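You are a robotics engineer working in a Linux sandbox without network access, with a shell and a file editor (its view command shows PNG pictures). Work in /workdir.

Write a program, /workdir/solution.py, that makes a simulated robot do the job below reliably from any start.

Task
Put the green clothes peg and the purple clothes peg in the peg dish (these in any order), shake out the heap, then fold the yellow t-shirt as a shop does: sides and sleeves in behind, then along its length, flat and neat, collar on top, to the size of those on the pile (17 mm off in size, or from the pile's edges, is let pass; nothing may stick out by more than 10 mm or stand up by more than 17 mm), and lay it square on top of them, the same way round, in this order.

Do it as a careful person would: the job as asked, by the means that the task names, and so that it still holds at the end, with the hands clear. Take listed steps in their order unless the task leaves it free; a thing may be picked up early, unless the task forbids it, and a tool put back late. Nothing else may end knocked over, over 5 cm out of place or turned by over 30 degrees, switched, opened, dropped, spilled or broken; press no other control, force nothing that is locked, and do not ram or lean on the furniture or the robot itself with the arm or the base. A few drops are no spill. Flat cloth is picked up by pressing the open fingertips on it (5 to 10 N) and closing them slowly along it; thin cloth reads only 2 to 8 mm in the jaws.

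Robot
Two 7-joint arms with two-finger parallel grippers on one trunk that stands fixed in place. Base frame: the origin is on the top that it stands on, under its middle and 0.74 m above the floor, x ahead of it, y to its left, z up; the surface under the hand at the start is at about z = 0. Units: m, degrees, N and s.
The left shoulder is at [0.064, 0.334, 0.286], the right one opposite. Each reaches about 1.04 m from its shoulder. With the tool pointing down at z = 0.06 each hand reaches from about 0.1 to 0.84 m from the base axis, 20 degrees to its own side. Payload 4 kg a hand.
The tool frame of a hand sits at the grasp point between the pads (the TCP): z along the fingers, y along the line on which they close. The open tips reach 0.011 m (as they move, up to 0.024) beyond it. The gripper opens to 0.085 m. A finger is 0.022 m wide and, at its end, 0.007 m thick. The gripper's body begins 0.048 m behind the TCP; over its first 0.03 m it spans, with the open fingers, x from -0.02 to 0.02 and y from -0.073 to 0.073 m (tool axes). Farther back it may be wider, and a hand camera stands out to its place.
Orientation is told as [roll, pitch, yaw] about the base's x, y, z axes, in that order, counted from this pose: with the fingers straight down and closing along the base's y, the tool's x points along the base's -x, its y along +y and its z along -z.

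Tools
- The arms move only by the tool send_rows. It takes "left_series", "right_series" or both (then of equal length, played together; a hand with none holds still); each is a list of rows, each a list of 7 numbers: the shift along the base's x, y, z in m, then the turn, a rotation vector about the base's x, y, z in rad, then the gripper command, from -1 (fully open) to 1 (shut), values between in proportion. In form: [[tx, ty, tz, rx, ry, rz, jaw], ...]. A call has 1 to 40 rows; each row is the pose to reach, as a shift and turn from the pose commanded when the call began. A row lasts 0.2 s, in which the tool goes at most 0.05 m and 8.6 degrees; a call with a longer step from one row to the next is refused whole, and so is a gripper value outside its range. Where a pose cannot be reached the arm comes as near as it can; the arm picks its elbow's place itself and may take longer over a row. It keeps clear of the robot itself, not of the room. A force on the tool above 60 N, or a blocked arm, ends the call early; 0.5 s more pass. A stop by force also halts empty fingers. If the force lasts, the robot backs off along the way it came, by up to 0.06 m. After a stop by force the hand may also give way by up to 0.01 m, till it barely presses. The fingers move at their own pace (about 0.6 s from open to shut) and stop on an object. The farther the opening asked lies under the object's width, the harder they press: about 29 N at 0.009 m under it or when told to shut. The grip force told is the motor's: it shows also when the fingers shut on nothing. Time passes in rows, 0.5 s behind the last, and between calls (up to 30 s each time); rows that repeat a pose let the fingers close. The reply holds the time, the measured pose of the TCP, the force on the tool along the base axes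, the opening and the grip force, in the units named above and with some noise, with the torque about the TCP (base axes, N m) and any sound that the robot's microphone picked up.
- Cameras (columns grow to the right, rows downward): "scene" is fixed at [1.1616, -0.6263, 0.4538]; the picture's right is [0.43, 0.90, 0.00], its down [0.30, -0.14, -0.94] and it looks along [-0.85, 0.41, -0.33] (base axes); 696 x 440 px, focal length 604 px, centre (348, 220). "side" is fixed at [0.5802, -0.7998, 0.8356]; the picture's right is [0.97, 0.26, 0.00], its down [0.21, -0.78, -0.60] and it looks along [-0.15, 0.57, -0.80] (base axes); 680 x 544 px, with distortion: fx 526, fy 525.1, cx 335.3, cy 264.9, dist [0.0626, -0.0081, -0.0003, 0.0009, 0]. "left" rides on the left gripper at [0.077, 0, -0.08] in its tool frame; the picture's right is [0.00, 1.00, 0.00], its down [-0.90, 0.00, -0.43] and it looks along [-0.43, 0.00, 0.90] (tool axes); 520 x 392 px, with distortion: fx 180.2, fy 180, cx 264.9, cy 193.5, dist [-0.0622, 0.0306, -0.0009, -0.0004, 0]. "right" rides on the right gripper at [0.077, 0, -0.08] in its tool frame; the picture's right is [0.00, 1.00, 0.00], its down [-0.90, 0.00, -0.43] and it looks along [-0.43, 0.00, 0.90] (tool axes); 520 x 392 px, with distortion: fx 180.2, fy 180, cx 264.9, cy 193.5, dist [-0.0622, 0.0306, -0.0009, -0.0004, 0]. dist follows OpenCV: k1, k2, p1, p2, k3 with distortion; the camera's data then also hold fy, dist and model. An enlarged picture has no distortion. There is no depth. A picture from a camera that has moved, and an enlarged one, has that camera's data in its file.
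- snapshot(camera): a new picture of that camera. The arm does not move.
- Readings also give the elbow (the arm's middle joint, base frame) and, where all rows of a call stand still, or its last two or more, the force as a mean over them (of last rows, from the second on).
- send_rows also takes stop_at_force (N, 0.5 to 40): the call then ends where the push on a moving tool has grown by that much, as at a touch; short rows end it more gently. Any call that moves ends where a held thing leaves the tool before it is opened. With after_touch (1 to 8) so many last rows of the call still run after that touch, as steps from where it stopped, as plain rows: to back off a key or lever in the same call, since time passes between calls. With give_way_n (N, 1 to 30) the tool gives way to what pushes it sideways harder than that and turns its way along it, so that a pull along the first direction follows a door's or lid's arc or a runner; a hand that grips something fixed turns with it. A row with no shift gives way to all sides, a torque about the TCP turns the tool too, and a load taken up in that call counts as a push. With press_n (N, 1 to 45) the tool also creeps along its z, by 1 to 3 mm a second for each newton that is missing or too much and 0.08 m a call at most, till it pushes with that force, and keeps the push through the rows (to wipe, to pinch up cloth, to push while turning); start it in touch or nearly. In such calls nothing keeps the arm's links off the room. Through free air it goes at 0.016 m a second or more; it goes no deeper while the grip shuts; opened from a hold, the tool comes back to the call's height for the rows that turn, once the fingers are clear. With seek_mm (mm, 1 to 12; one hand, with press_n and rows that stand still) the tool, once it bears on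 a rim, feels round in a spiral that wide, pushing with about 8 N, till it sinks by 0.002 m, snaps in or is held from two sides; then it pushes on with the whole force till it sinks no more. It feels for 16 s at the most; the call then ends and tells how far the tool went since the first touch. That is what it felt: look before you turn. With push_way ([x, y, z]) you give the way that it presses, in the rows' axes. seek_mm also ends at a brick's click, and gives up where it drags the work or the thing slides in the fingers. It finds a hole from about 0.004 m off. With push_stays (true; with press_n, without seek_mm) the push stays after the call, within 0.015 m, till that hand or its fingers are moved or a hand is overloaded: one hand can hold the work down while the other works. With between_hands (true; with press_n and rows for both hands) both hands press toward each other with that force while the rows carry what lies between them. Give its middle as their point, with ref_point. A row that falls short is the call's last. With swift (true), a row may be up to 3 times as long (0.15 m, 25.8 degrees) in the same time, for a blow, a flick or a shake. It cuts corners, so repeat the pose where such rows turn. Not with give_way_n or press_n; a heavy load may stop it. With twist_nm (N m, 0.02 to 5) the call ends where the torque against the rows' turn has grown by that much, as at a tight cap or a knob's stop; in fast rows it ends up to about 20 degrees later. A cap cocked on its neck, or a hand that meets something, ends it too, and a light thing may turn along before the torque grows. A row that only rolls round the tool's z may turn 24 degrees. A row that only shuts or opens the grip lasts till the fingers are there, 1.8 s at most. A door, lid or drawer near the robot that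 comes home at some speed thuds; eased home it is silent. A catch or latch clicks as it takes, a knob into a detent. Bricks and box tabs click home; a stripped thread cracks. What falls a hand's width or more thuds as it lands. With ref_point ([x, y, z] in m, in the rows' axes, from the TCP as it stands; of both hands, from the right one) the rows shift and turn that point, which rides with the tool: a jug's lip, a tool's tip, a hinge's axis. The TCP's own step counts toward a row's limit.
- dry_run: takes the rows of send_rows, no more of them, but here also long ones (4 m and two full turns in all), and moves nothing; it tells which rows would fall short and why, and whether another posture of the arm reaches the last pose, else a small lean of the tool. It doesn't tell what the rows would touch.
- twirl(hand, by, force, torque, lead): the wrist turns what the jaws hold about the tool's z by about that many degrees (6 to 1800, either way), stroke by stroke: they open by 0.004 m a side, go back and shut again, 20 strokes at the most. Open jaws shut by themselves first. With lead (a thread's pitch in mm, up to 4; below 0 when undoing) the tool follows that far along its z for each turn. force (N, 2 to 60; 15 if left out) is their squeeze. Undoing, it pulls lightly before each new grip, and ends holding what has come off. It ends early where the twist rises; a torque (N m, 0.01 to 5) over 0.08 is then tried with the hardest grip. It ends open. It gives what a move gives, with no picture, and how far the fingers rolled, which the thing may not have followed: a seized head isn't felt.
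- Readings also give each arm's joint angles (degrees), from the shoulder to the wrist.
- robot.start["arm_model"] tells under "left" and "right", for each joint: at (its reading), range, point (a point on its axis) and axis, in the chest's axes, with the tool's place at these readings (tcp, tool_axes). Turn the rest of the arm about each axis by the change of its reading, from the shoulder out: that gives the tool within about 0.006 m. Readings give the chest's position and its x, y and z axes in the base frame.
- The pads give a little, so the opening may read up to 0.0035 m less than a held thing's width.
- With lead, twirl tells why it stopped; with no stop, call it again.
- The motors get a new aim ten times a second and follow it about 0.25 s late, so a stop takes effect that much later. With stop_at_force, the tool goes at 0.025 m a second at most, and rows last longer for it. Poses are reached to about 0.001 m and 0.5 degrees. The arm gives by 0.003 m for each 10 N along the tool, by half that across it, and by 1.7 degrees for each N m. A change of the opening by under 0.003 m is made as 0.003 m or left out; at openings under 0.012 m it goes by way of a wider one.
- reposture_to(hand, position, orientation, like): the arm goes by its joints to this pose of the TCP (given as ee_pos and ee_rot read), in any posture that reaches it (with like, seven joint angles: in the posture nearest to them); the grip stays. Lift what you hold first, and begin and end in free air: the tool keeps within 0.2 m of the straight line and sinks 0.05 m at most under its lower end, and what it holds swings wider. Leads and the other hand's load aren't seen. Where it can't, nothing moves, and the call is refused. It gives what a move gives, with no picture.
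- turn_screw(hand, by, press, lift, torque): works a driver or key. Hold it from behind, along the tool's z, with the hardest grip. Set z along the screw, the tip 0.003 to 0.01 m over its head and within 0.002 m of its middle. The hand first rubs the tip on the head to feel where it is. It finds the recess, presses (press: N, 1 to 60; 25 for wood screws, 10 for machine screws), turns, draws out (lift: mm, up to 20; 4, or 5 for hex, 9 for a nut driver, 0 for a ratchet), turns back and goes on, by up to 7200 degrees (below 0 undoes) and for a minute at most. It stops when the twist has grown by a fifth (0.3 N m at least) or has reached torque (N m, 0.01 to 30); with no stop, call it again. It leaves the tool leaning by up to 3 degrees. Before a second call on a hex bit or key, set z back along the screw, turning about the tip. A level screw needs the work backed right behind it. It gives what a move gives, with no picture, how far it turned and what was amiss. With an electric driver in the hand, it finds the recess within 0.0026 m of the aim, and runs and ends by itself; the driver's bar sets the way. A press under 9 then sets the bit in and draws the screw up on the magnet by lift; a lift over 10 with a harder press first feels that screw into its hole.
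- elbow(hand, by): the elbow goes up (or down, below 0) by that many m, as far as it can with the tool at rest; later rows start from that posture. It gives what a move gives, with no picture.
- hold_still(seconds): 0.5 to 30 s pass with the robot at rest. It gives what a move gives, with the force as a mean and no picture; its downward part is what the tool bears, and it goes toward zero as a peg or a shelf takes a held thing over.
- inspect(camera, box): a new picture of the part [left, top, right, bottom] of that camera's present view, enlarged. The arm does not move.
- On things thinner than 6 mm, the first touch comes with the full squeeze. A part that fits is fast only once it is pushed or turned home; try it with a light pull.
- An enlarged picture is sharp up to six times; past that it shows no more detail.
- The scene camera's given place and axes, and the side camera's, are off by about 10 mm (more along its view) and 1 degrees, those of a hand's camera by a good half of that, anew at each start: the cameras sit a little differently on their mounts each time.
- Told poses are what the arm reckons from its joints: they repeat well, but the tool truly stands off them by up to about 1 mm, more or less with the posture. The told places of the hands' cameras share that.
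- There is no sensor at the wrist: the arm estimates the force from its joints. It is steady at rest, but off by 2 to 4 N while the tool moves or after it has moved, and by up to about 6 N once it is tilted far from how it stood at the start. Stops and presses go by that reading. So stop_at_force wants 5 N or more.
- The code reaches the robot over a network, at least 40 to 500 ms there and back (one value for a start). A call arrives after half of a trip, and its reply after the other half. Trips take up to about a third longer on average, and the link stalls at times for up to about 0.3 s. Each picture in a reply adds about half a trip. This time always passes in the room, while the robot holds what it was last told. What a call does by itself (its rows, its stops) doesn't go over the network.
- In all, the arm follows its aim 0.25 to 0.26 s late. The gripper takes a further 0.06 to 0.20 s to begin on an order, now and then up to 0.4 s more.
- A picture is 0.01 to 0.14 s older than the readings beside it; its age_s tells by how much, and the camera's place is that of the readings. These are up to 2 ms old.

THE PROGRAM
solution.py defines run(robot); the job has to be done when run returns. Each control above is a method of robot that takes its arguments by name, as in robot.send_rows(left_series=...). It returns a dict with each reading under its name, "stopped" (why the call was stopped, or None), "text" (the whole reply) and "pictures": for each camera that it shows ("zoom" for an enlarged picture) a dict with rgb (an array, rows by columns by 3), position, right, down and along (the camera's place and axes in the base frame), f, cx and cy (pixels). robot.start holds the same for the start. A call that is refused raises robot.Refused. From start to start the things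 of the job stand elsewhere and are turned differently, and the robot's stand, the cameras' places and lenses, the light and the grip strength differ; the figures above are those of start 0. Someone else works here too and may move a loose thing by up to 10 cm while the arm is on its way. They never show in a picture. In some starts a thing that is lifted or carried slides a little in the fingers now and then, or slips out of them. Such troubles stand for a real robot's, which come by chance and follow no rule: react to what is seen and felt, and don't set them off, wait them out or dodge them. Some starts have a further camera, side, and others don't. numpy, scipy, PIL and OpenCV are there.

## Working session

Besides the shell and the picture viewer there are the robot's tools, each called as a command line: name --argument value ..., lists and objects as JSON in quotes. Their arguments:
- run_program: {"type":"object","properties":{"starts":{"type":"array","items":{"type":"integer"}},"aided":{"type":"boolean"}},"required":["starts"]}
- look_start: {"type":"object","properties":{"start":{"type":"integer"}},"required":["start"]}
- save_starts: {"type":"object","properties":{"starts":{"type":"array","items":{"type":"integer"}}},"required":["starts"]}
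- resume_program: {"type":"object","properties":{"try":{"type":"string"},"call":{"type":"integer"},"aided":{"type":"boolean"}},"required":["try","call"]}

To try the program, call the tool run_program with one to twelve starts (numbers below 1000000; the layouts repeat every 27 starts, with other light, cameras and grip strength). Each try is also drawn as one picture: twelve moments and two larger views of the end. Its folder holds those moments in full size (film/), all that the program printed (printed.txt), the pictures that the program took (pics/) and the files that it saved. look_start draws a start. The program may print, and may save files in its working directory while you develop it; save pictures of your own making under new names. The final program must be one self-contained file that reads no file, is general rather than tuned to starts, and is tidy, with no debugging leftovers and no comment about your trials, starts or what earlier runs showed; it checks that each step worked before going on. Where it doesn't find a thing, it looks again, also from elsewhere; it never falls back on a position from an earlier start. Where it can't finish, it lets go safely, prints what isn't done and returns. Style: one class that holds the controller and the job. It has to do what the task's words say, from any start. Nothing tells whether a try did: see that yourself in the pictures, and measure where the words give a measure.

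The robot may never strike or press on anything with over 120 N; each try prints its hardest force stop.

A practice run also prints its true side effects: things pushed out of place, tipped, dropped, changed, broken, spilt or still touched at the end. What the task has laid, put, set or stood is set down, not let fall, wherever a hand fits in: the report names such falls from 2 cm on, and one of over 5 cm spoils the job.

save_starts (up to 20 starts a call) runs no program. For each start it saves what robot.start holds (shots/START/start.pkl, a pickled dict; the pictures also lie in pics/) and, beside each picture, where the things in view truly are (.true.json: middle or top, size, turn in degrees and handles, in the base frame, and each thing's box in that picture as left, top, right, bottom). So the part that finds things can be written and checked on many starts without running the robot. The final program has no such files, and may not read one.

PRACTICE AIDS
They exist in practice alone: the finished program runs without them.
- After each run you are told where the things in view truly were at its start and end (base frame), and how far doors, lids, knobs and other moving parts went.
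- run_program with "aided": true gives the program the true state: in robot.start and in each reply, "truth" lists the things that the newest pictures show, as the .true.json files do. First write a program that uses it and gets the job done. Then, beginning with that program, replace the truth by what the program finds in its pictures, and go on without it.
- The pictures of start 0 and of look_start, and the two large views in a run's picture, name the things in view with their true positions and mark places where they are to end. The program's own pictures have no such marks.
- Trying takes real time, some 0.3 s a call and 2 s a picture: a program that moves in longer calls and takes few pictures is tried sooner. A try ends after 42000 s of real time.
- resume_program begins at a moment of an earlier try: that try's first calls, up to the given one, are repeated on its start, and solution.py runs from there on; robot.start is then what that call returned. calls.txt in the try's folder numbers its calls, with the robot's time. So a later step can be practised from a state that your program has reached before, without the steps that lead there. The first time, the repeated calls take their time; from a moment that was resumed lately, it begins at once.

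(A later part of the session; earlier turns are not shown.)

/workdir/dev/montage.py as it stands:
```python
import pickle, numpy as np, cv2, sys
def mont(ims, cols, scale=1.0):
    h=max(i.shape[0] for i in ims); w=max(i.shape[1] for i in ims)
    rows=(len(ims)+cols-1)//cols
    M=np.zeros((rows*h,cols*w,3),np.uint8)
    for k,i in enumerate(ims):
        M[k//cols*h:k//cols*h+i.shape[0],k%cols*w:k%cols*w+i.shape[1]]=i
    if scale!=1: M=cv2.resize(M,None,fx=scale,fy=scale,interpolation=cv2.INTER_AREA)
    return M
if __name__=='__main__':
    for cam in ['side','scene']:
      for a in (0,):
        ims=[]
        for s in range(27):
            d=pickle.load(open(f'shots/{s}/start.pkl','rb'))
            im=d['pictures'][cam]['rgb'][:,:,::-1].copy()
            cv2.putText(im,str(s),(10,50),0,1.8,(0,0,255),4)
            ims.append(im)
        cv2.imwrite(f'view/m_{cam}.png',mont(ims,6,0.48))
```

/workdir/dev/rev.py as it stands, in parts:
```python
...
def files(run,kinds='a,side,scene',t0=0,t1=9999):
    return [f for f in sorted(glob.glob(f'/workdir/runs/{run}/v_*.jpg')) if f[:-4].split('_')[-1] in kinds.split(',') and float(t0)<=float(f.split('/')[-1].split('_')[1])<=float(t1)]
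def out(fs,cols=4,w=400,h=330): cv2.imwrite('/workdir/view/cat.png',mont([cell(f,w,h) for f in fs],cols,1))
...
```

View /workdir/view/ends.png

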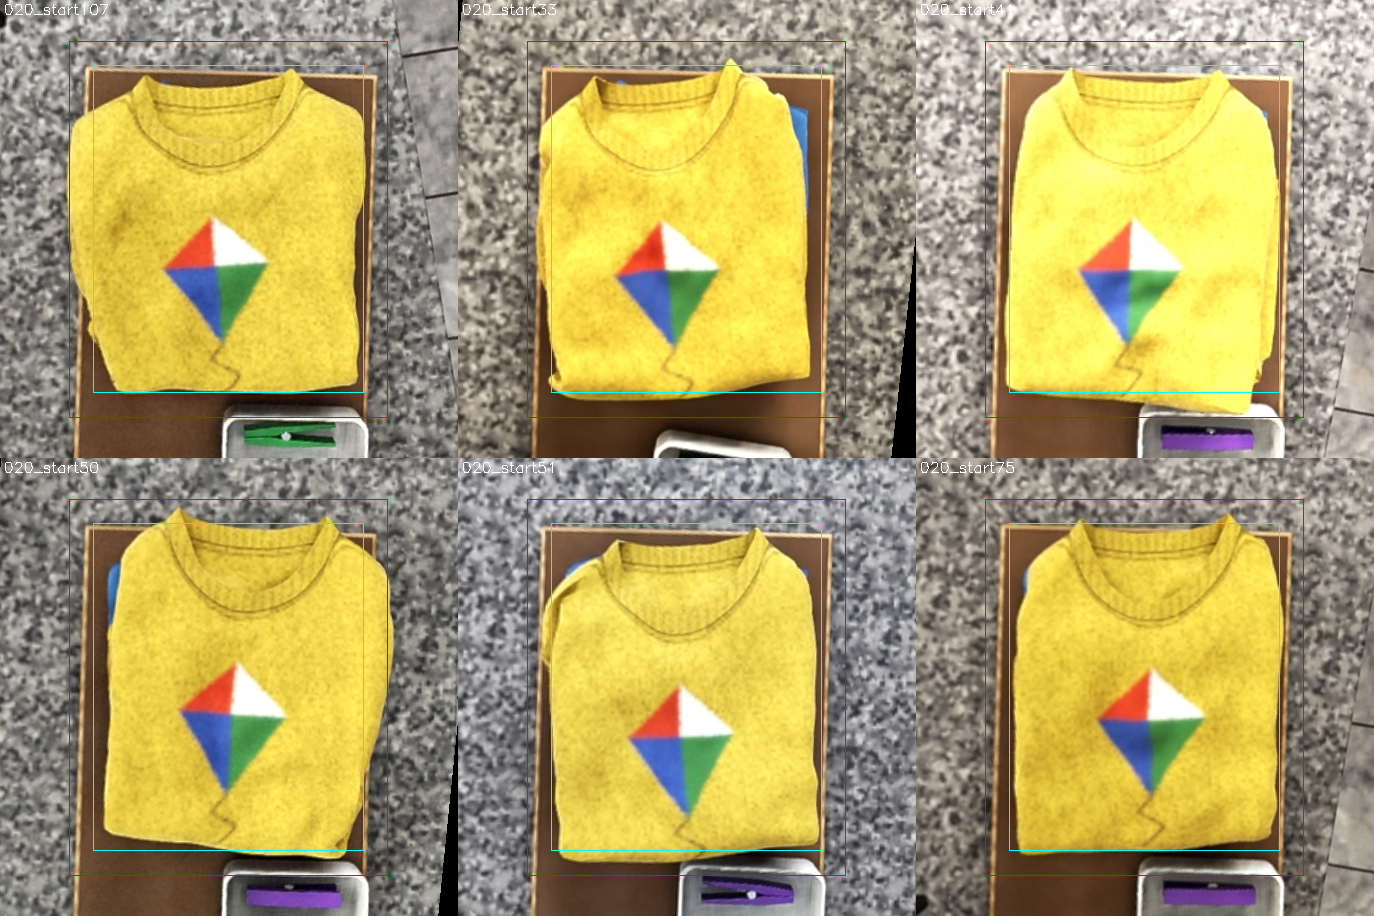

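View /workdir/view/cat.png

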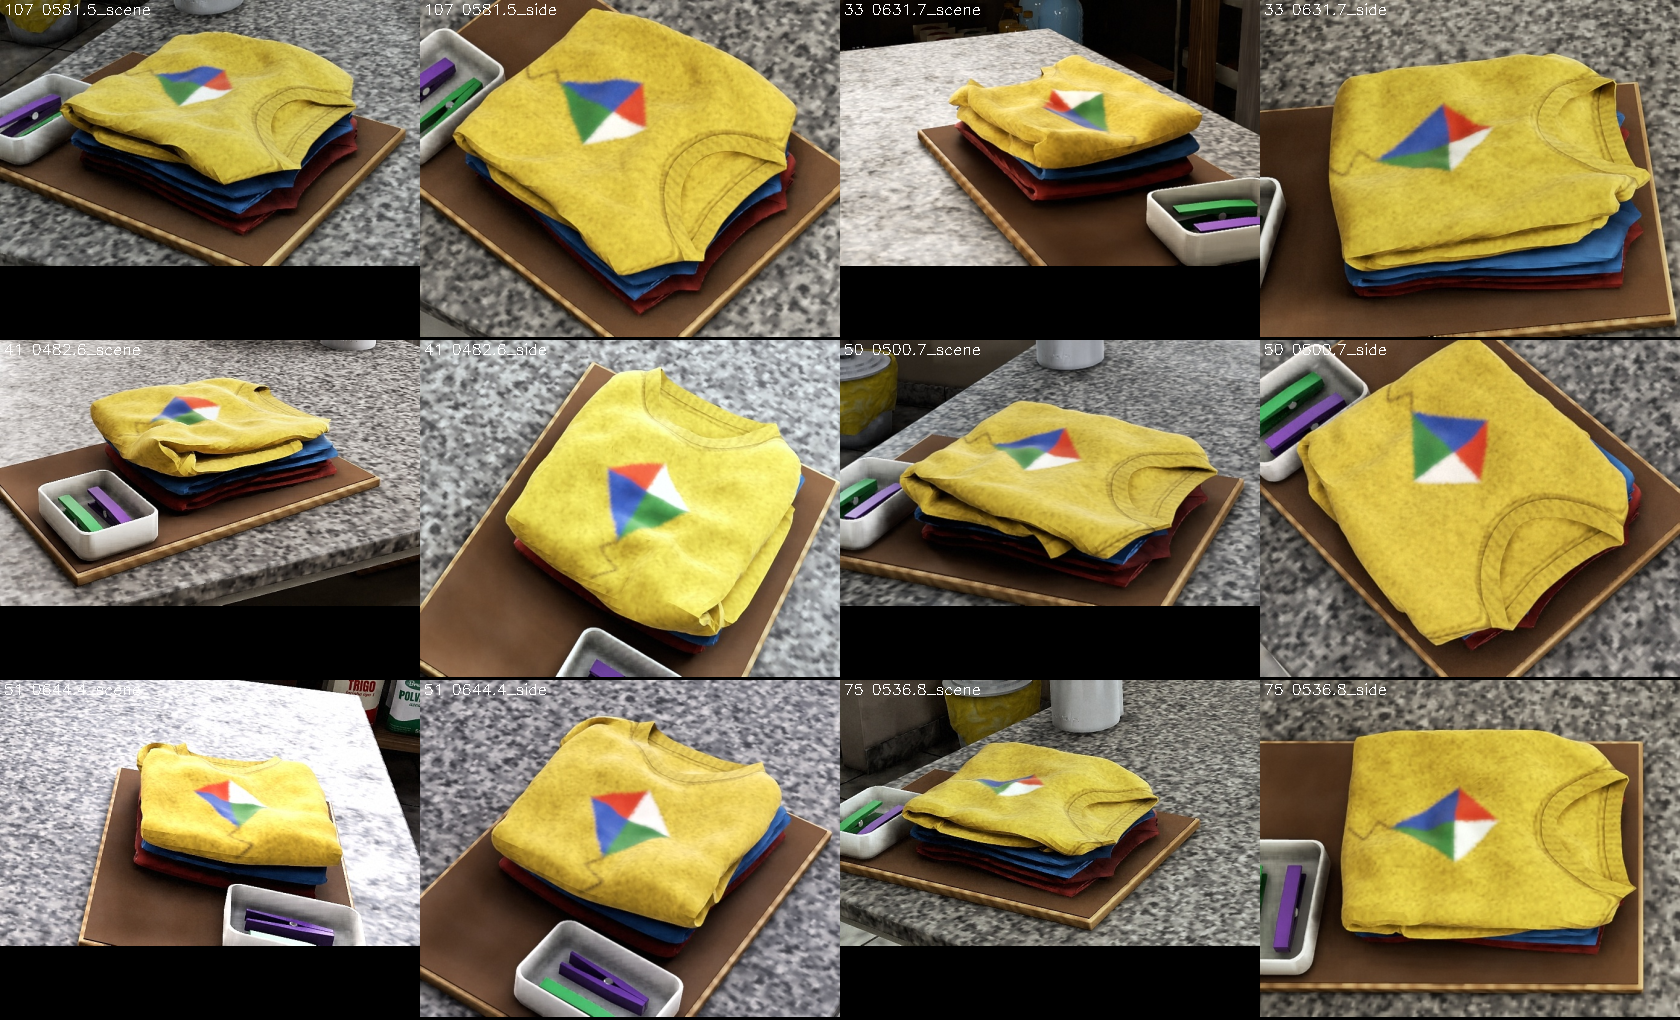

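```bash
cd /workdir/dev && for s in 107 50 75 33; do echo == $s; awk '/packet/{f=1} /placed/{f=0} f' ../runs/020_start$s/log.txt | sed 's/  */ /g' | cut -c1-330 | head -24; done; python3 - <<'E'
import sys; sys.path.insert(0,'/workdir/dev')
import rev,glob
fs=[]
for n,t0,t1 in (('020_start107',445,525),('020_start50',385,450),('020_start33',475,545)):
    fs+=rev.files(n,'a,side,scene',t0,t1)
print([f.split('/')[-1] for f in fs])
rev.out(fs,5,380,320)
E
```

```text
== 107
[4791s t=456.5] packet [ 0.2005 0.0175 48.5394] [0.1981 0.2156] 3.2176412831179446
[4923s t=502.2] go 22 l [0.313, 0.225, 0.085, 10.594, 11.991, 318.539, 0.054] F[-1.2, -0.2, -2.4] g0.0544 J[94, 32, 72, 139, -33, 28, -134] r [0.44, 0.115, 0.071, -24.854, 35.303, 318.539, 0.054] F[-1.6, 1.2, -0.3] g0.0544 J[6, 63, -41, 77, -8, 51, 114]
[4929s t=503.4] edge left 35 5.656854249492381
[4931s t=503.4] edge right 25 3.605551275463989
[4948s t=505.4] pinch 3 l [0.316, 0.241, 0.037, -1.324, -1.499, 318.539, 0.054] F[-0.1, -0.4, -0.7] g0.0544 J[48, 30, 43, 138, -51, 28, -100] r [0.409, 0.16, 0.042, -24.854, 35.303, 318.539, 0.054] F[-2.0, -0.2, 1.2] g0.0544 J[12, 65, -41, 78, -8, 44, 112]
[4985s t=506.9] pinch 4 l [0.316, 0.241, 0.007, 2.125, 11.467, 318.539, 0.054] F[-1.6, -0.1, 5.8] g0.0548 J[66, 40, 47, 137, -49, 23, -116] r [0.409, 0.16, 0.012, -24.854, 35.303, 318.539, 0.054] F[-1.9, 0.6, 4.1] g0.0544 J[12, 68, -41, 78, -7, 42, 113]
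[5055s t=508.6] pinch 5 l [0.333, 0.262, 0.002, 2.125, 11.467, 318.539, 0.0] F[-2.1, -3.0, 14.7] g0.0079 J[62, 40, 47, 136, -49, 22, -113] r [0.427, 0.18, 0.008, -24.854, 35.303, 318.539, 0.0] F[-5.8, -0.8, 10.2] g0.0076 J[14, 70, -40, 72, -7, 46, 112]
[5118s t=510.2] turn_over 4 l [0.362, 0.298, 0.1, 8.993, -7.945, 318.539, 0.0] F[1.6, -3.5, -1.2] g0.0072 J[37, 15, 49, 138, -43, 31, -90] r [0.455, 0.216, 0.1, -13.489, 11.918, 318.539, 0.0] F[-3.4, 2.2, 0.5] g0.0076 J[38, 62, -24, 42, 3, 76, 88]
[5306s t=513.9] turn_over 14 l [0.463, 0.245, 0.285, -4.276, -17.242, 256.1, 0.0] F[-1.1, -2.5, -2.4] g0.0067 J[26, 19, 39, 89, -28, 84, -58] r [0.434, 0.126, 0.285, 2.851, 11.494, 256.1, 0.0] F[-0.3, 3.8, 0.7] g0.0072 J[42, 31, -9, 65, 0, 73, 26]
[5476s t=517.2] turn_over 13 l [0.486, -0.012, 0.285, -13.789, -9.893, 170.658, 0.0] F[-2.7, -0.7, -1.3] g0.0067 J[36, 39, 16, 52, -24, 97, -15] r [0.363, 0.002, 0.285, 12.815, 3.972, 170.658, 0.0] F[1.1, 1.4, -0.6] g0.0072 J[60, 11, 8, 95, 6, 62, -64]
[5476s t=517.2] elbow left 0.002529183462747442
[5476s t=517.2] elbow right 0.0005596090535529008
[5681s t=522.0] turn_over 9 l [0.463, -0.149, 0.144, -12.598, -2.657, 170.658, 0.0] F[-2.4, 0.8, -1.5] g0.0067 J[49, 57, 17, 41, -25, 91, -28] r [0.341, -0.136, 0.144, 11.032, 17.778, 170.658, 0.0] F[0.5, 2.4, 0.0] g0.0072 J[30, 6, 8, 136, -33, 24, -2]
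[5844s t=524.6] turn_over 8 l [0.456, -0.185, 0.06, -7.706, -9.88, 170.658, 0.0] F[-2.1, 1.2, 8.8] g0.0067 J[52, 56, 15, 59, -28, 66, -23] r [0.337, -0.182, 0.062, 1.06, 43.404, 170.658, 0.0] F[2.7, 3.5, 8.0] g0.0072 J[-42, 44, -34, 136, -53, 24, 56]
[6072s t=527.8] release 9 l [0.451, -0.214, 0.062, -12.815, -3.972, 170.658, 0.024] F[0.7, 1.4, 3.9] g0.024 J[52, 67, 16, 32, -26, 87, -32] r [0.332, -0.212, 0.06, 11.841, -1.948, 170.658, 0.024] F[-3.2, 1.5, 13.9] g0.0248 J[53, 19, 26, 142, -6, 11, -32]
[6157s t=529.3] release 4 l [0.451, -0.214, 0.142, -14.763, -15.813, 170.658, 0.024] F[-0.1, 0.8, -1.5] g0.024 J[47, 56, 11, 46, -31, 80, -25] r [0.332, -0.212, 0.14, 11.841, -1.948, 170.658, 0.024] F[-0.7, 0.8, 0.5] g0.024 J[72, 5, 43, 135, 6, 31, -43]
[6207s t=539.2] go 9 l [0.399, 0.3, 0.328, 0.1, -0.1, 179.8, 0.024] F[0.3, -0.1, -0.7] g0.024 J[2, 4, -2, 94, 0, 81, -4] r [0.338, -0.119, 0.144, 0.0, 0.0, 170.658, 0.085] F[-2.4, -0.5, -0.4] g0.0848 J[26, 18, -13, 116, 5, 45, -52]
[6269s t=540.9] pat 5 r [0.338, -0.119, 0.061, 0.0, 0.0, 170.658, 0.085] F[-2.6, -0.1, 7.5] g0.0856 J[29, 28, -10, 122, 9, 30, -56]
[6326s t=542.0] pat 2 r [0.338, -0.119, 0.104, 0.0, 0.0, 170.658, 0.085] F[-1.4, 1.4, -0.5] g0.0848 J[27, 23, -12, 120, 7, 37, -53]
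[6373s t=543.6] pat 5 r [0.33, -0.166, 0.061, 0.0, 0.0, 170.658, 0.085] F[-0.5, 0.3, 2.9] g0.0852 J[23, 26, -9, 128, 9, 26, -49]
[6428s t=544.7] pat 2 r [0.33, -0.166, 0.104, 0.0, 0.0, 170.658, 0.085] F[-1.8, 0.9, -0.4] g0.0848 J[21, 19, -11, 125, 6, 35, -47]
[6473s t=546.6] pat 6 r [0.393, -0.176, 0.061, 0.0, 0.0, 170.658, 0.085] F[-0.5, 0.0, 2.8] g0.0852 J[17, 30, -9, 119, 8, 31, -41]
[6518s t=547.7] pat 2 r [0.393, -0.176, 0.104, 0.0, 0.0, 170.658, 0.085] F[-0.7, 0.4, -0.8] g0.0848 J[16, 24, -10, 116, 6, 39, -40]
[6557s t=549.5] pat 6 r [0.456, -0.187, 0.061, 0.0, 0.0, 170.658, 0.085] F[-2.2, 0.0, 5.1] g0.0856 J[12, 34, -9, 108, 8, 37, -37]
== 50
[4511s t=397.3] packet [ 0.2167 0.0471 18.6156] [0.1915 0.2172] 2.1636003488230964
[4554s t=410.6] go 18 l [0.404, 0.218, 0.079, 13.367, -27.154, 288.616, 0.054] F[2.2, -0.3, -0.1] g0.0543 J[-24, 28, -20, 137, -74, 19, -30] r [0.453, 0.061, 0.084, 9.477, 3.192, 288.616, 0.054] F[1.7, 0.8, 1.7] g0.0543 J[32, 42, -25, 90, 30, 45, 37]
[4560s t=411.8] edge left 44 3.802775637731995
[4561s t=411.8] edge right 38 3.605551275463989
[4577s t=413.3] pinch 2 l [0.429, 0.184, 0.041, 9.596, -34.755, 288.616, 0.054] F[1.4, 0.0, 0.3] g0.0543 J[-24, 41, -22, 130, -77, 21, -25] r [0.466, 0.066, 0.035, 9.477, 3.192, 288.616, 0.054] F[-0.4, 2.2, 0.3] g0.0543 J[33, 47, -22, 89, 33, 41, 35]
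[4627s t=415.4] pinch 4 l [0.429, 0.184, 0.011, 19.053, -25.238, 288.616, 0.054] F[2.2, 1.1, 1.5] g0.0543 J[0, 41, -2, 141, -132, 32, 23] r [0.466, 0.066, 0.005, 9.477, 3.192, 288.616, 0.054] F[-1.1, 2.3, 4.8] g0.0543 J[34, 50, -20, 90, 35, 37, 34]
[4726s t=417.5] pinch 5 l [0.455, 0.193, 0.006, 19.053, -25.238, 288.616, 0.0] F[-1.1, -1.6, 9.9] g0.0084 J[-5, 40, -6, 136, -125, 26, 17] r [0.492, 0.074, 0.001, 9.477, 3.192, 288.616, 0.0] F[-0.9, 1.1, 10.3] g0.0084 J[33, 51, -21, 85, 34, 40, 37]
[4829s t=419.8] turn_over 4 l [0.498, 0.209, 0.1, 5.746, -17.058, 288.616, 0.0] F[1.6, -0.9, -1.7] g0.0081 J[-38, 50, -69, 109, -133, -44, 21] r [0.535, 0.089, 0.1, -3.831, 11.372, 288.616, 0.0] F[0.3, 2.2, -0.7] g0.0075 J[19, 55, -36, 62, 20, 64, 59]
[4979s t=423.4] turn_over 11 l [0.575, 0.158, 0.285, -7.715, -16.065, 244.33, 0.0] F[0.0, -1.6, -1.2] g0.0075 J[-17, 56, -82, 55, -140, -98, 73] r [0.518, 0.047, 0.285, 5.143, 10.71, 244.33, 0.0] F[2.5, 2.8, -0.3] g0.0075 J[21, 34, -28, 63, 12, 74, 18]
[5084s t=426.2] turn_over 11 l [0.536, 0.001, 0.285, -11.688, -12.304, 181.472, 0.0] F[1.5, 1.2, -0.2] g0.0075 J[5, 60, -87, 43, -129, -105, 121] r [0.412, -0.004, 0.285, 11.842, 6.306, 181.472, 0.0] F[3.4, 1.1, -0.2] g0.0075 J[33, 14, -14, 91, 9, 61, -49]
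[5084s t=426.2] elbow left 0.09774165506461951
[5185s t=428.8] turn_over 0 l [0.536, 0.001, 0.285, -11.688, -12.304, 181.472, 0.0] F[0.6, 0.3, 0.0] g0.0075 J[14, 46, -33, 43, -173, -96, 140]
[5185s t=428.8] elbow right 0.0012618958380069545
[5477s t=434.2] turn_over 13 l [0.538, -0.176, 0.058, 0.128, -4.998, 181.472, 0.0] F[-1.5, 3.8, 10.3] g0.0075 J[32, 67, -42, 42, -143, -75, 118] r [0.417, -0.187, 0.062, 11.2, 31.298, 181.472, 0.0] F[2.5, 3.3, 5.1] g0.0081 J[-39, 41, -47, 132, -25, 6, 30]
[5642s t=437.2] release 8 l [0.539, -0.206, 0.062, -5.69, -12.15, 181.472, 0.024] F[1.4, -0.3, 4.7] g0.024 J[31, 71, -47, 35, -146, -76, 123] r [0.418, -0.217, 0.062, 23.992, 0.617, 181.472, 0.024] F[2.0, 2.8, 7.1] g0.024 J[23, 23, -2, 141, -55, -12, 33]
[5752s t=440.5] release 4 l [0.539, -0.206, 0.142, -5.536, -18.148, 181.472, 0.024] F[2.7, 1.5, 0.5] g0.024 J[26, 65, -52, 39, -148, -76, 123] r [0.418, -0.217, 0.142, 30.144, -5.227, 181.472, 0.024] F[0.8, 2.5, 0.1] g0.024 J[97, 24, 80, 140, -45, 11, 20]
[5815s t=458.3] go 8 l [0.4, 0.301, 0.327, -0.1, 0.0, 179.9, 0.024] F[2.9, 1.4, -0.3] g0.024 J[0, 4, -5, 93, 0, 81, -5] r [0.413, -0.13, 0.144, 0.0, 0.0, 181.472, 0.085] F[0.8, 0.4, 1.4] g0.0852 J[21, 24, -10, 107, 5, 48, -33]
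[5856s t=459.9] pat 5 r [0.413, -0.13, 0.061, 0.0, 0.0, 181.472, 0.085] F[0.3, 0.8, 6.8] g0.0855 J[23, 32, -8, 112, 8, 35, -36]
[5904s t=460.9] pat 2 r [0.413, -0.13, 0.104, 0.0, 0.0, 181.472, 0.085] F[0.0, 0.3, 1.4] g0.0849 J[22, 28, -9, 110, 6, 42, -34]
[5947s t=462.6] pat 5 r [0.415, -0.178, 0.061, 0.0, 0.0, 181.472, 0.085] F[1.0, 0.6, 7.2] g0.0855 J[16, 31, -8, 116, 7, 32, -29]
[6006s t=463.6] pat 2 r [0.415, -0.178, 0.104, 0.0, 0.0, 181.472, 0.085] F[0.5, 1.0, 0.4] g0.0849 J[15, 26, -9, 114, 6, 40, -28]
[6058s t=465.4] pat 6 r [0.479, -0.176, 0.061, 0.0, 0.0, 181.472, 0.085] F[-1.5, 0.1, 5.6] g0.0852 J[14, 36, -8, 104, 7, 39, -25]
[6109s t=466.4] pat 2 r [0.479, -0.176, 0.104, 0.0, 0.0, 181.472, 0.085] F[1.1, 0.9, 0.6] g0.0852 J[13, 32, -8, 102, 6, 45, -24]
[6194s t=468.2] pat 6 r [0.543, -0.174, 0.061, 0.0, 0.0, 181.472, 0.085] F[0.2, 0.4, 5.3] g0.0852 J[12, 42, -7, 91, 6, 46, -22]
== 75
[5080s t=473.8] packet [ 0.1489 0.2686 -15.492 ] [0.1954 0.2112] 1.6781024688388297
[5113s t=485.8] go 15 l [0.393, 0.291, 0.084, 4.829, -20.017, 254.508, 0.054] F[-0.4, -2.4, 0.1] g0.0545 J[-12, 24, 1, 128, -40, 34, -25] r [0.351, 0.139, 0.085, 11.239, 3.111, 254.508, 0.054] F[-0.3, 1.3, -0.8] g0.0545 J[50, 41, -20, 91, 32, 46, -13]
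[5118s t=486.9] edge left 39 5.0
[5119s t=486.9] edge right 26 3.0
[5137s t=488.3] pinch 2 l [0.4, 0.263, 0.039, 4.829, -20.017, 254.508, 0.054] F[0.2, -0.8, 0.6] g0.0545 J[-12, 31, -4, 130, -50, 24, -19] r [0.367, 0.144, 0.037, 12.842, 8.893, 254.508, 0.054] F[-1.1, -0.6, -0.6] g0.0545 J[50, 44, -16, 97, 37, 30, -18]
[5182s t=489.7] pinch 4 l [0.4, 0.263, 0.009, 4.829, -20.017, 254.508, 0.054] F[-0.3, 0.0, 4.6] g0.0545 J[-16, 37, -10, 131, -55, 17, -12] r [0.367, 0.144, 0.007, 11.239, 3.111, 254.508, 0.054] F[1.4, 0.1, 2.6] g0.0545 J[51, 49, -16, 91, 36, 38, -16]
[5318s t=492.0] pinch 5 l [0.426, 0.256, 0.004, 4.829, -20.017, 254.508, 0.0] F[-2.6, -1.1, 12.6] g0.0079 J[-12, 37, -6, 127, -53, 21, -16] r [0.393, 0.137, 0.002, 11.239, 3.111, 254.508, 0.0] F[-2.4, -0.5, 6.7] g0.0083 J[49, 49, -17, 89, 36, 38, -13]
[5399s t=493.4] turn_over 4 l [0.47, 0.245, 0.1, -4.808, -17.346, 254.508, 0.0] F[0.1, -2.1, -0.2] g0.0073 J[6, 31, 12, 105, -29, 54, -50] r [0.437, 0.124, 0.1, 3.205, 11.564, 254.508, 0.0] F[-0.5, 0.6, -0.6] g0.0076 J[28, 44, -32, 84, 24, 46, 8]
[5602s t=498.0] turn_over 16 l [0.431, 0.004, 0.285, -11.833, -1.993, 189.56, 0.0] F[-1.6, -1.0, 0.3] g0.0073 J[34, 32, 0, 62, -8, 93, -44] r [0.308, -0.017, 0.285, 17.75, 2.989, 189.56, 0.0] F[1.0, 0.6, -4.3] g0.0076 J[38, 6, -27, 103, 20, 62, -64]
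[5602s t=498.0] elbow left 0.00023711941214032972
[5602s t=498.0] elbow right 0.0007224094037522333
[5870s t=503.6] turn_over 13 l [0.46, -0.169, 0.06, -11.999, -1.007, 189.56, 0.0] F[-1.4, 0.3, 8.7] g0.0073 J[46, 63, 0, 41, -9, 82, -54] r [0.341, -0.196, 0.061, 1.765, 25.649, 189.56, 0.0] F[-1.4, -1.0, 10.3] g0.0076 J[-28, 30, -33, 137, -35, 17, 42]
[6037s t=505.9] release 7 l [0.465, -0.198, 0.06, -11.833, -1.993, 189.56, 0.024] F[-0.6, 2.5, 5.5] g0.0248 J[47, 68, 0, 31, -9, 87, -55] r [0.346, -0.226, 0.06, 11.833, 1.993, 189.56, 0.024] F[-1.4, 1.0, 5.5] g0.0241 J[31, 18, 10, 142, -7, 7, -4]
[6159s t=508.4] release 5 l [0.465, -0.198, 0.14, -15.757, -14.823, 189.56, 0.024] F[0.3, -0.5, -0.4] g0.0244 J[39, 58, -6, 42, -16, 81, -49] r [0.346, -0.226, 0.14, 11.833, 1.993, 189.56, 0.024] F[0.0, 0.9, -0.6] g0.0238 J[38, 4, 17, 135, 2, 28, -14]
[6192s t=517.7] go 8 l [0.4, 0.3, 0.328, -0.1, -0.2, 179.9, 0.024] F[-0.7, -0.3, 0.5] g0.0244 J[5, 4, 0, 94, 0, 81, -4] r [0.328, -0.141, 0.144, 0.0, 0.0, 189.56, 0.085] F[-1.1, -0.2, 1.8] g0.0851 J[22, 16, -15, 120, 6, 44, -32]
[6250s t=519.3] pat 5 r [0.328, -0.141, 0.061, 0.0, 0.0, 189.56, 0.085] F[-2.8, -0.6, 6.2] g0.0855 J[26, 27, -11, 126, 11, 27, -37]
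[6302s t=520.3] pat 2 r [0.328, -0.141, 0.104, 0.0, 0.0, 189.56, 0.085] F[-0.7, -0.6, -2.0] g0.0851 J[24, 21, -14, 124, 8, 35, -35]
[6353s t=521.9] pat 5 r [0.336, -0.188, 0.061, 0.0, 0.0, 189.56, 0.085] F[-0.8, -0.3, 5.8] g0.0855 J[18, 25, -11, 129, 11, 25, -29]
[6406s t=522.9] pat 2 r [0.336, -0.188, 0.104, 0.0, 0.0, 189.56, 0.085] F[-2.3, -1.5, -1.3] g0.0851 J[16, 19, -13, 126, 8, 34, -26]
[6450s t=524.7] pat 6 r [0.399, -0.177, 0.061, 0.0, 0.0, 189.56, 0.085] F[-2.1, 0.8, 4.4] g0.0855 J[16, 30, -11, 118, 10, 31, -24]
[6490s t=525.7] pat 2 r [0.399, -0.177, 0.104, 0.0, 0.0, 189.56, 0.085] F[-0.2, -1.7, -0.3] g0.0851 J[14, 25, -12, 116, 8, 39, -23]
[6530s t=527.5] pat 6 r [0.462, -0.167, 0.061, 0.0, 0.0, 189.56, 0.085] F[-2.6, -1.6, 3.8] g0.0851 J[15, 35, -10, 106, 10, 38, -21]
[6574s t=528.5] pat 2 r [0.462, -0.167, 0.104, 0.0, 0.0, 189.56, 0.085] F[0.3, -0.2, -0.4] g0.0851 J[12, 31, -13, 104, 10, 45, -22]
[6625s t=530.0] pat 5 r [0.454, -0.119, 0.061, 0.0, 0.0, 189.56, 0.085] F[-2.0, 0.0, 4.9] g0.0855 J[20, 36, -11, 104, 10, 40, -28]
== 33
[5122s t=489.7] packet [ 0.6279 0.169 191.2059] [0.1999 0.215 ] 1.806576415724348
[5192s t=512.0] go 14 l [0.382, 0.2, 0.085, -7.477, -13.715, 101.206, 0.054] F[0.5, 0.0, 1.5] g0.054 J[-4, 28, -17, 118, -10, 39, 77] r [0.418, 0.047, 0.085, -12.141, 9.828, 101.206, 0.054] F[-0.7, 1.7, 0.7] g0.0536 J[37, 43, 1, 84, -19, 57, -104]
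[5199s t=513.4] edge left 27 1.0
[5203s t=513.4] edge right 42 5.0
[5229s t=516.3] pinch 2 l [0.371, 0.181, 0.038, -7.477, -13.715, 101.206, 0.054] F[1.2, 1.3, 0.9] g0.054 J[-1, 34, -17, 122, -11, 29, 75] r [0.402, 0.061, 0.038, -13.307, 15.713, 101.206, 0.054] F[0.5, 0.4, -1.5] g0.0536 J[33, 46, -3, 91, -25, 46, -96]
[5307s t=518.1] pinch 4 l [0.371, 0.181, 0.008, -7.477, -13.715, 101.206, 0.054] F[0.1, 0.7, 4.9] g0.054 J[-1, 38, -17, 122, -10, 24, 76] r [0.402, 0.061, 0.008, -12.141, 9.828, 101.206, 0.054] F[0.5, 0.0, 2.7] g0.054 J[39, 49, 0, 88, -22, 47, -102]
[5462s t=520.5] pinch 5 l [0.345, 0.176, 0.003, -7.477, -13.715, 101.206, 0.0] F[4.8, 1.6, 13.7] g0.0086 J[0, 37, -18, 126, -11, 21, 75] r [0.375, 0.056, 0.003, -12.141, 9.828, 101.206, 0.0] F[2.5, 2.9, 8.0] g0.0079 J[40, 47, 0, 93, -22, 44, -102]
[5558s t=522.2] turn_over 4 l [0.3, 0.166, 0.1, 2.332, -11.771, 101.206, 0.0] F[2.2, -0.5, -2.0] g0.0079 J[5, 13, -20, 137, -12, 23, 65] r [0.33, 0.046, 0.1, -3.498, 17.657, 101.206, 0.0] F[0.3, 1.9, -2.1] g0.0076 J[41, 28, -2, 111, -26, 33, -100]
[5689s t=525.2] turn_over 10 l [0.267, 0.091, 0.285, 8.298, -8.668, 133.75, 0.0] F[0.9, 0.8, 0.5] g0.0076 J[0, -8, -41, 113, -7, 61, 7] r [0.358, 0.005, 0.285, -12.447, 13.003, 133.75, 0.0] F[-2.2, 1.6, 0.0] g0.0076 J[35, 20, 0, 83, -18, 79, -77]
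[5821s t=528.1] turn_over 9 l [0.37, -0.02, 0.285, 17.982, 0.806, 182.566, 0.0] F[2.2, 2.5, 0.1] g0.0076 J[30, 19, -40, 90, 31, 71, -80] r [0.493, -0.009, 0.285, -12.257, 5.457, 182.566, 0.0] F[-2.7, 0.5, 0.3] g0.0072 J[27, 39, -6, 50, -7, 97, -30]
[5821s t=528.1] elbow left 0.008465952459530968
[5821s t=528.1] elbow right 0.00241987540168509
[6324s t=535.0] turn_over 13 l [0.379, -0.2, 0.062, 11.137, 19.518, 182.566, 0.0] F[1.0, 3.3, 6.8] g0.0076 J[61, 69, -26, 36, 40, 94, -81] r [0.502, -0.19, 0.062, -13.107, 24.438, 182.566, 0.0] F[-0.4, 3.4, 5.4] g0.0072 J[-7, 45, -13, 90, -18, 58, 11]
[6489s t=537.4] release 7 l [0.38, -0.23, 0.06, 11.988, 0.537, 182.566, 0.024] F[0.8, 2.6, 6.7] g0.0241 J[52, 57, -31, 63, 42, 65, -91] r [0.503, -0.22, 0.06, -11.988, -0.537, 182.566, 0.024] F[-0.4, 0.4, 5.4] g0.0245 J[11, 43, 0, 87, -1, 61, -9]
[6574s t=539.2] release 4 l [0.38, -0.23, 0.14, 11.988, 0.537, 182.566, 0.024] F[0.6, 0.1, 0.6] g0.0238 J[52, 53, -34, 57, 40, 75, -87] r [0.503, -0.22, 0.14, -12.257, 5.457, 182.566, 0.024] F[-0.3, 0.8, -0.4] g0.0241 J[6, 36, -3, 84, -5, 70, -4]
[6637s t=549.9] go 8 l [0.4, 0.3, 0.328, -0.0, 0.2, 180.0, 0.024] F[1.7, -0.4, -0.1] g0.0238 J[-1, 4, -6, 93, 0, 81, -5] r [0.373, -0.142, 0.144, 0.0, 0.0, 182.566, 0.085] F[-0.8, 1.0, 0.9] g0.0853 J[21, 20, -12, 114, 6, 46, -34]
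[6692s t=551.8] pat 5 r [0.373, -0.142, 0.061, 0.0, 0.0, 182.566, 0.085] F[0.0, -0.5, 7.3] g0.0857 J[24, 29, -9, 119, 9, 31, -37]
[6748s t=553.1] pat 2 r [0.373, -0.142, 0.104, 0.0, 0.0, 182.566, 0.085] F[0.1, -0.1, -0.7] g0.0853 J[22, 24, -11, 117, 7, 38, -35]
[6784s t=555.1] pat 5 r [0.375, -0.19, 0.061, 0.0, 0.0, 182.566, 0.085] F[-0.4, 0.7, 6.8] g0.0853 J[17, 28, -8, 123, 9, 29, -30]
[6825s t=556.5] pat 2 r [0.375, -0.19, 0.104, 0.0, 0.0, 182.566, 0.085] F[0.9, 0.7, -0.8] g0.0853 J[15, 22, -10, 121, 6, 37, -28]
[6857s t=558.6] pat 6 r [0.439, -0.187, 0.061, 0.0, 0.0, 182.566, 0.085] F[-0.6, 1.5, 6.2] g0.0857 J[14, 33, -8, 112, 8, 35, -25]
[6908s t=559.9] pat 2 r [0.439, -0.187, 0.104, 0.0, 0.0, 182.566, 0.085] F[0.2, 1.9, -0.4] g0.0853 J[13, 28, -9, 110, 7, 42, -24]
[6939s t=562.0] pat 6 r [0.503, -0.184, 0.061, 0.0, 0.0, 182.566, 0.085] F[-1.1, 0.5, 6.3] g0.0853 J[11, 38, -9, 100, 9, 42, -23]
[6985s t=563.4] pat 2 r [0.503, -0.184, 0.104, 0.0, 0.0, 182.566, 0.085] F[-0.3, 1.1, -1.3] g0.0853 J[11, 34, -10, 98, 7, 48, -22]
['v_0451.6_a.jpg', 'v_0451.6_scene.jpg', 'v_0451.6_side.jpg', 'v_0518.8_scene.jpg', 'v_0518.8_side.jpg', 'v_0392.8_a.jpg', 'v_0392.8_scene.jpg', 'v_0392.8_side.jpg', 'v_0430.4_scene.jpg', 'v_0430.4_side.jpg', 'v_0482.3_a.jpg', 'v_0482.3_scene.jpg', 'v_0482.3_side.jpg', 'v_0530.1_scene.jpg', 'v_0530.1_side.jpg']
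```

View /workdir/view/cat.png

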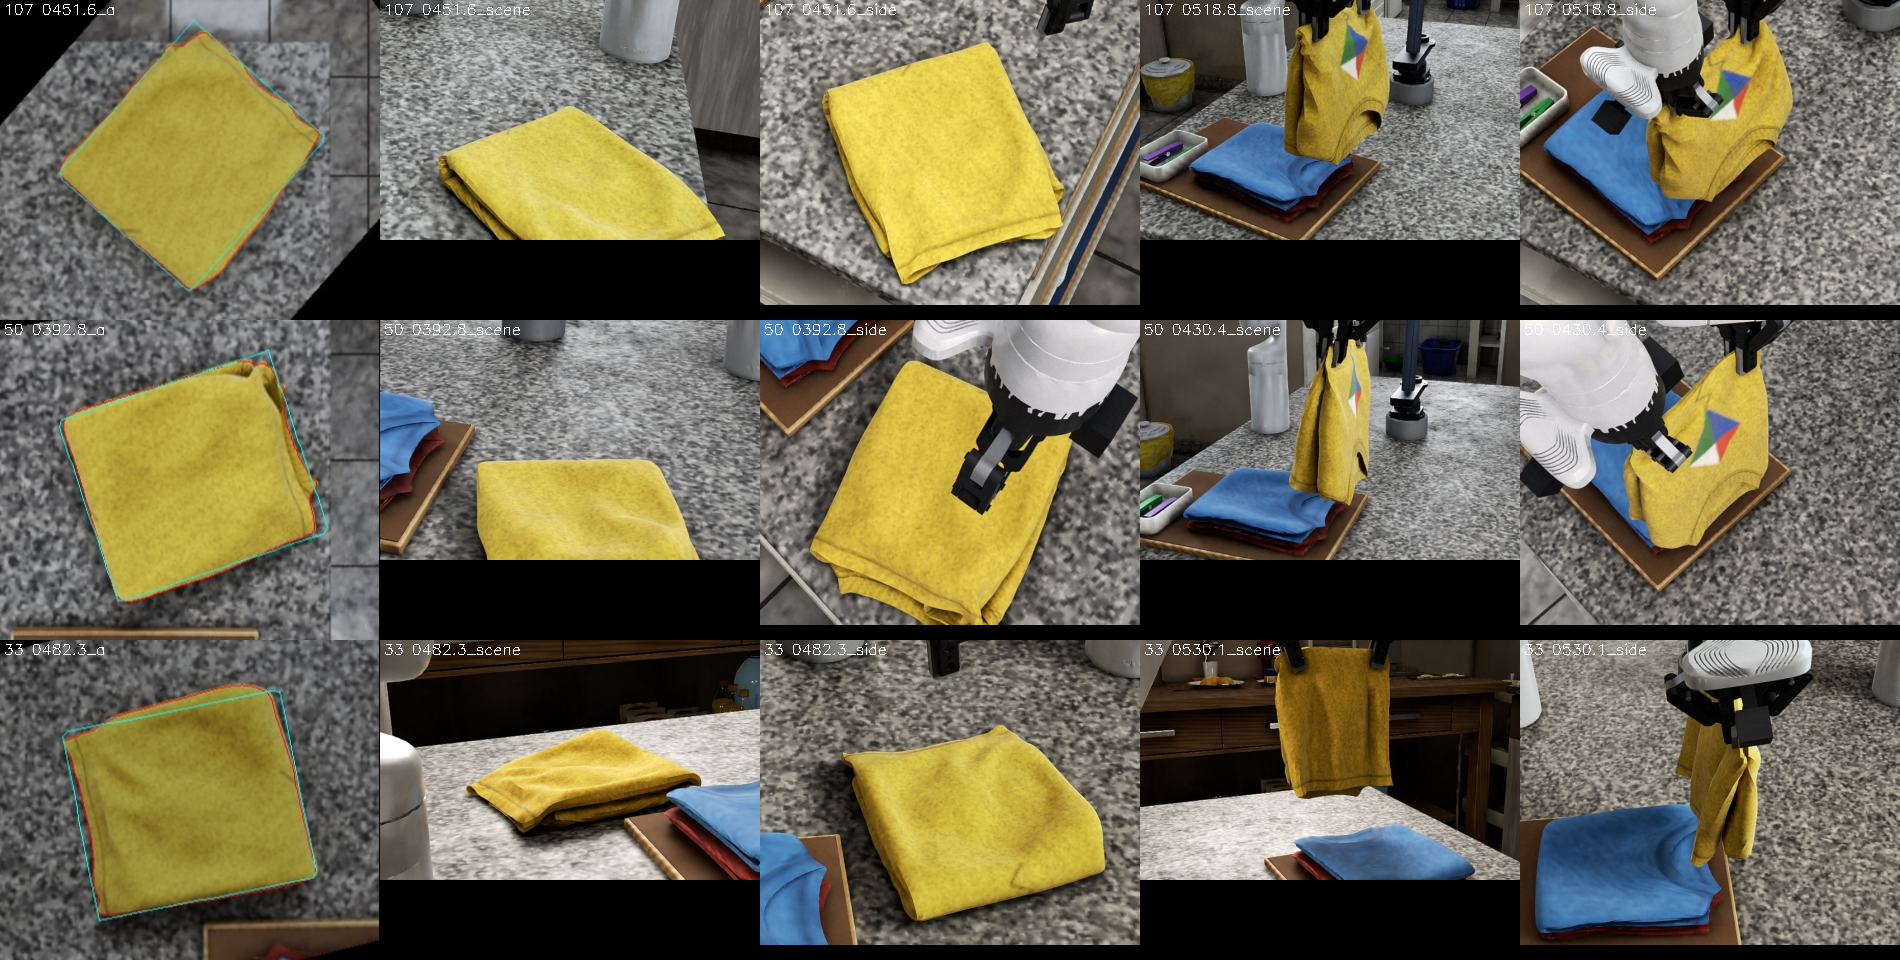

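```bash
cd /workdir && grep -ln "PILE_TOP)" src_0*/f_cloth.py; grep -n "plan_slide" src_0*/*.py | cut -c1-220; ls runs | tr '\n' ' '; echo; for r in runs/01[4-9]_* runs/020_*; do echo -n "$(basename $r) "; grep placed $r/log.txt | tail -1 | sed 's/.*placed//; s/  */ /g' | cut -c1-200; echo; done | grep -v '^$'; cat dev/stacks2.py
```

```text
src_013/f_cloth.py
src_014/f_cloth.py
src_015/f_cloth.py
src_016/f_cloth.py
src_017/f_cloth.py
src_019/f_cloth.py
src_020/f_cloth.py
src_016/f_cloth.py:185:    def plan_slide(self, edge, shirt, goal, floor=0.0):
src_016/f_cloth.py:212:                    more, path = self.plan_slide(steps[0].edge, shirt, goal)
src_017/f_cloth.py:198:    def plan_slide(self, edge, shirt, goal, floor=0.0):
src_017/f_cloth.py:225:                    more, path = self.plan_slide(steps[0].edge, shirt, goal)
src_019/f_cloth.py:198:    def plan_slide(self, edge, shirt, goal, floor=0.0):
src_019/f_cloth.py:225:                    more, path = self.plan_slide(steps[0].edge, shirt, goal)
src_020/f_cloth.py:202:    def plan_slide(self, edge, shirt, goal, floor=0.0):
src_020/f_cloth.py:229:                    more, path = self.plan_slide(steps[0].edge, shirt, goal)
003_start1 004_start0 004_start13 004_start19 004_start2 004_start20 004_start21 004_start24 004_start26 004_start4 004_start5 004_start7 004_start8 005_start10 005_start118 005_start145 005_start37 005_start64 005_start91 006_start10 006_start118 006_start145 006_start37 006_start64 006_start91 007_start10 008_start37 009_start91 010_start91 011_start0 011_start20 011_start4 011_start7 012_start113 012_start16 012_start160 012_start49 012_start65 012_start94 013_start123 013_start157 013_start166 013_start34 013_start54 013_start98 014_start103 014_start121 014_start135 014_start179 014_start42 014_start70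 015_start120 015_start140 015_start163 015_start196 015_start63 015_start85 016_start144 016_start190 016_start223 016_start27 016_start31 016_start48 017_start147 017_start29 017_start35 017_start47 017_start53 017_start55 018_start29 018_start47 018_start53 019_start30 019_start46 019_start56 019_start69 019_start74 019_start80 020_start107 020_start33 020_start41 020_start50 020_start51 020_start75 
014_start103  [ 0.0088 -0.0252] 7.230263962146097 [0.1892 0.24 ] [-0.09 -0.15] [0.1135 0.0896]
014_start121 
014_start135  [ 0.0033 -0.0107] 3.7281850534773753 [0.1909 0.24 ] [-0.1 -0.1305] [0.0998 0.1116]
014_start179  [0.003 0.0016] 1.9626189058290606 [0.1976 0.2057] [-0.0965 -0.1043] [0.1059 0.1053]
014_start42  [-0.0515 -0.0124] 12.983450139023944 [0.266 0.19 ] [-0.1992 -0.1138] [0.0783 0.0847]
014_start70  [-0.0542 -0.0086] 20.49621657986458 [0.2535 0.1901] [-0.2102 -0.115 ] [0.0749 0.0855]
015_start120  [0.0004 0.002 ] -2.206890113542329 [0.1846 0.2442] [-0.0943 -0.1201] [0.0967 0.1223]
015_start140  [0.0048 0.0021] -2.388514948800548 [0.1753 0.2457] [-0.0853 -0.1204] [0.0959 0.1251]
015_start163 
015_start196 
015_start63 
015_start85  [0.0016 0.0103] -2.1448844853348987 [0.1851 0.2379] [-0.0935 -0.1084] [0.0978 0.1277]
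016_start144  [-0.0048 -0.0034 0.002 -0.0034] True [[-88, -89, -90, -90, -89, -86], [86, 90, 91, 92, 92, 88]] [-0.0909 -0.1174] [0.093 0.1111]
016_start190 
016_start223  [-0.0019 0.0009 0.0019 -0.0098] True [[-86, -91, -93, -92, -95, -92], [93, 91, 94, 95, 97, 97]] [-0.0957 -0.1171] [0.0979 0.1047]
016_start27  [-0.0098 0.0032 0.0031 -0.0122] True [[-84, -84, -87, -86, -79, -81], [89, 91, 95, 97, 99, 99]] [-0.0891 -0.1201] [0.0998 0.1023]
016_start31  [-0.0061 0.0023 0.0127 -0.0001] True [[-86, -88, -90, -91, -86, -84], [92, 93, 97, 99, 98, 96]] [-0.0913 -0.1283] [0.0997 0.1144]
016_start48  [-0.0054 -0.006 -0.0016 -0.0066] True [[-90, -89, -88, -91, -88, -87], [87, 88, 89, 89, 87, 89]] [-0.0911 -0.1137] [0.0897 0.1079]
017_start147 
017_start29  [-0.0155 0.0056 0.0166 -0.0142] True [[-79, -81, -80, -78, -77, -76], [99, 98, 97, 100, 102, 101]] [-0.0818 -0.1326] [0.1022 0.1003]
017_start35  [-0.0024 0.0026 -0.0063 0.0019] True [[-89, -93, -92, -92, -92, -91], [91, 92, 95, 97, 101, 102]] [-0.093 -0.1088] [0.1029 0.1164]
017_start47  [ 0.0002 -0.0064 0.0101 -0.0135] True [[-85, -88, -92, -95, -98, -99], [90, 88, 88, 89, 88, 84]] [-0.0995 -0.1269] [0.0908 0.101 ]
017_start53  [-0.0003 -0.0015 -0.0061 0.0015] True [[-82, -83, -89, -95, -99, -105], [93, 93, 93, 93, 92, 91]] [-0.1056 -0.1092] [0.0936 0.116 ]
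017_start55  [-0.0003 -0.0056 0.004 -0.0089] True [[-91, -91, -92, -95, -95, -94], [86, 87, 88, 89, 89, 93]] [-0.0969 -0.1189] [0.095 0.1056]
018_start29 
018_start47 
018_start53 
019_start30  [-0.0089 -0.0009 0.0015 -0.0066] True [[-83, -84, -85, -85, -87, -86], [94, 92, 91, 94, 96, 94]] [-0.0874 -0.1172] [0.0968 0.1079]
019_start46  [-0.0031 -0.0051 -0.0005 0.0014] True [[-94, -90, -92, -94, -91, -89], [85, 86, 88, 91, 92, 90]] [-0.0949 -0.1146] [0.0922 0.1159]
019_start56  [ 0.0028 0.0018 -0.0039 -0.0049] True [[-100, -97, -96, -98, -97, -94], [86, 89, 94, 97, 98, 99]] [-0.1008 -0.1123] [0.1 0.1096]
019_start69  [ 0.0002 0.0018 -0.0048 -0.0041] True [[-98, -95, -95, -94, -94, -93], [86, 90, 94, 96, 100, 97]] [-0.0983 -0.1103] [0.1005 0.1104]
019_start74  [ 0.0019 -0.0043 0.0091 -0.0047] True [[-92, -95, -96, -97, -97, -96], [83, 85, 88, 90, 90, 90]] [-0.0979 -0.1246] [0.0911 0.1098]
019_start80 
020_start107  [ 0.0142 -0.0041 -0.0003 -0.0063] True [[-95, -101, -108, -109, -110, -110], [90, 89, 87, 87, 94, 95]] [-0.1109 -0.1153] [0.0954 0.1082]
020_start33  [ 0.0069 -0.0108 0.0045 0. ] True [[-95, -97, -102, -103, -102, -101], [86, 83, 84, 84, 81, 78]] [-0.1034 -0.1198] [0.0864 0.1145]
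020_start41  [-0.0021 -0.0024 0.0093 -0.0062] True [[-98, -96, -92, -92, -90, -86], [89, 91, 92, 93, 93, 88]] [-0.0986 -0.126 ] [0.0938 0.1083]
020_start50  [-0.0093 0.0134 0.0025 0.0071] True [[-88, -86, -84, -84, -85, -80], [94, 97, 103, 109, 112, 112]] [-0.0882 -0.1193] [0.1131 0.1216]
020_start51  [ 0.0016 -0.006 0.0078 -0.0076] True [[-93, -93, -94, -96, -99, -99], [90, 90, 88, 88, 89, 87]] [-0.1 -0.1229] [0.0914 0.1069]
020_start75  [-0.0025 -0.0012 0.0008 0.003 ] True [[-91, -92, -91, -93, -92, -90], [92, 92, 91, 93, 95, 96]] [-0.0931 -0.1176] [0.0962 0.1175]
"""stacks2.py run...: leans against the shift on the pile"""
from lib import *
import re,ast,glob
def poses(l):
    return {m[0]:(np.array(eval(m[1])),np.array(eval(m[2])),float(m[3]),eval(m[4])) for m in re.findall(r' ([lr]) (\[[^\]]*\]) F(\[[^\]]*\]) g([0-9.]*) J(\[[^\]]*\])',l)}
R=[]
for run in sys.argv[1:]:
    L=open(f'/workdir/runs/{run}/log.txt').read().split('\n'); pile=job(run,-1).pile; seen=set()
    for i,l in enumerate(L):
        if '] placed' not in l or 'False' in l: continue
        j=max(k for k in range(i) if '] packet' in L[k]); seg=L[j:i]
        if j in seen: continue
        seen.add(j)
        pin=[poses(x) for x in seg if '    pinch' in x][-1]; lay=[poses(x) for x in seg if re.search('    (turn_over|stack) ',x)][-1]
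        e=np.array(re.search(r'placed \[([^\]]*)\]',l)[1].split(),float)*1000
        a=[];s=[]
        for h in 'lr':
            p,q=pin[h][0],lay[h][0]; sign=np.sign(toward(q[5])@toward(pile[2]-90))
            a.append(q[3:5]@toward(pile[2]+180)); s.append(sign*(q[3:5]@toward(q[5])-p[3:5]@toward(p[5])))
        length=float(re.findall(r'\[([^\]]*)\]',L[j].split('packet')[1])[1].split()[1])
        sides=np.array(ast.literal_eval(re.search(r'\[\[.*?\]\]',l)[0])); mid=sides.mean(0); slant=np.degrees(np.polyfit(np.linspace(-80,47,6),mid,1)[0])
        print(f'{run:14s} along',np.int32(a),'side',np.int32(s),'len',length,'edges',np.int32(e),'shift y %.1f x %.1f slant %.1f'%((e[2]-e[3])/2,(e[1]-e[0])/2,slant)); R.append([np.mean(a),np.mean(s),(e[2]-e[3])/2,(e[1]-e[0])/2,length*1000-215,e[2],e[3]])
R=np.array(R); print('y',np.polyfit(R[:,0],R[:,2],1),'x',np.polyfit(R[:,1],R[:,3],1))
for k in 2,5,6:
    A=np.c_[R[:,0],R[:,4],np.ones(len(R))]; c=np.linalg.lstsq(A,R[:,k],rcond=None)[0]; print(k,c,R[:,k]-A@c)
```

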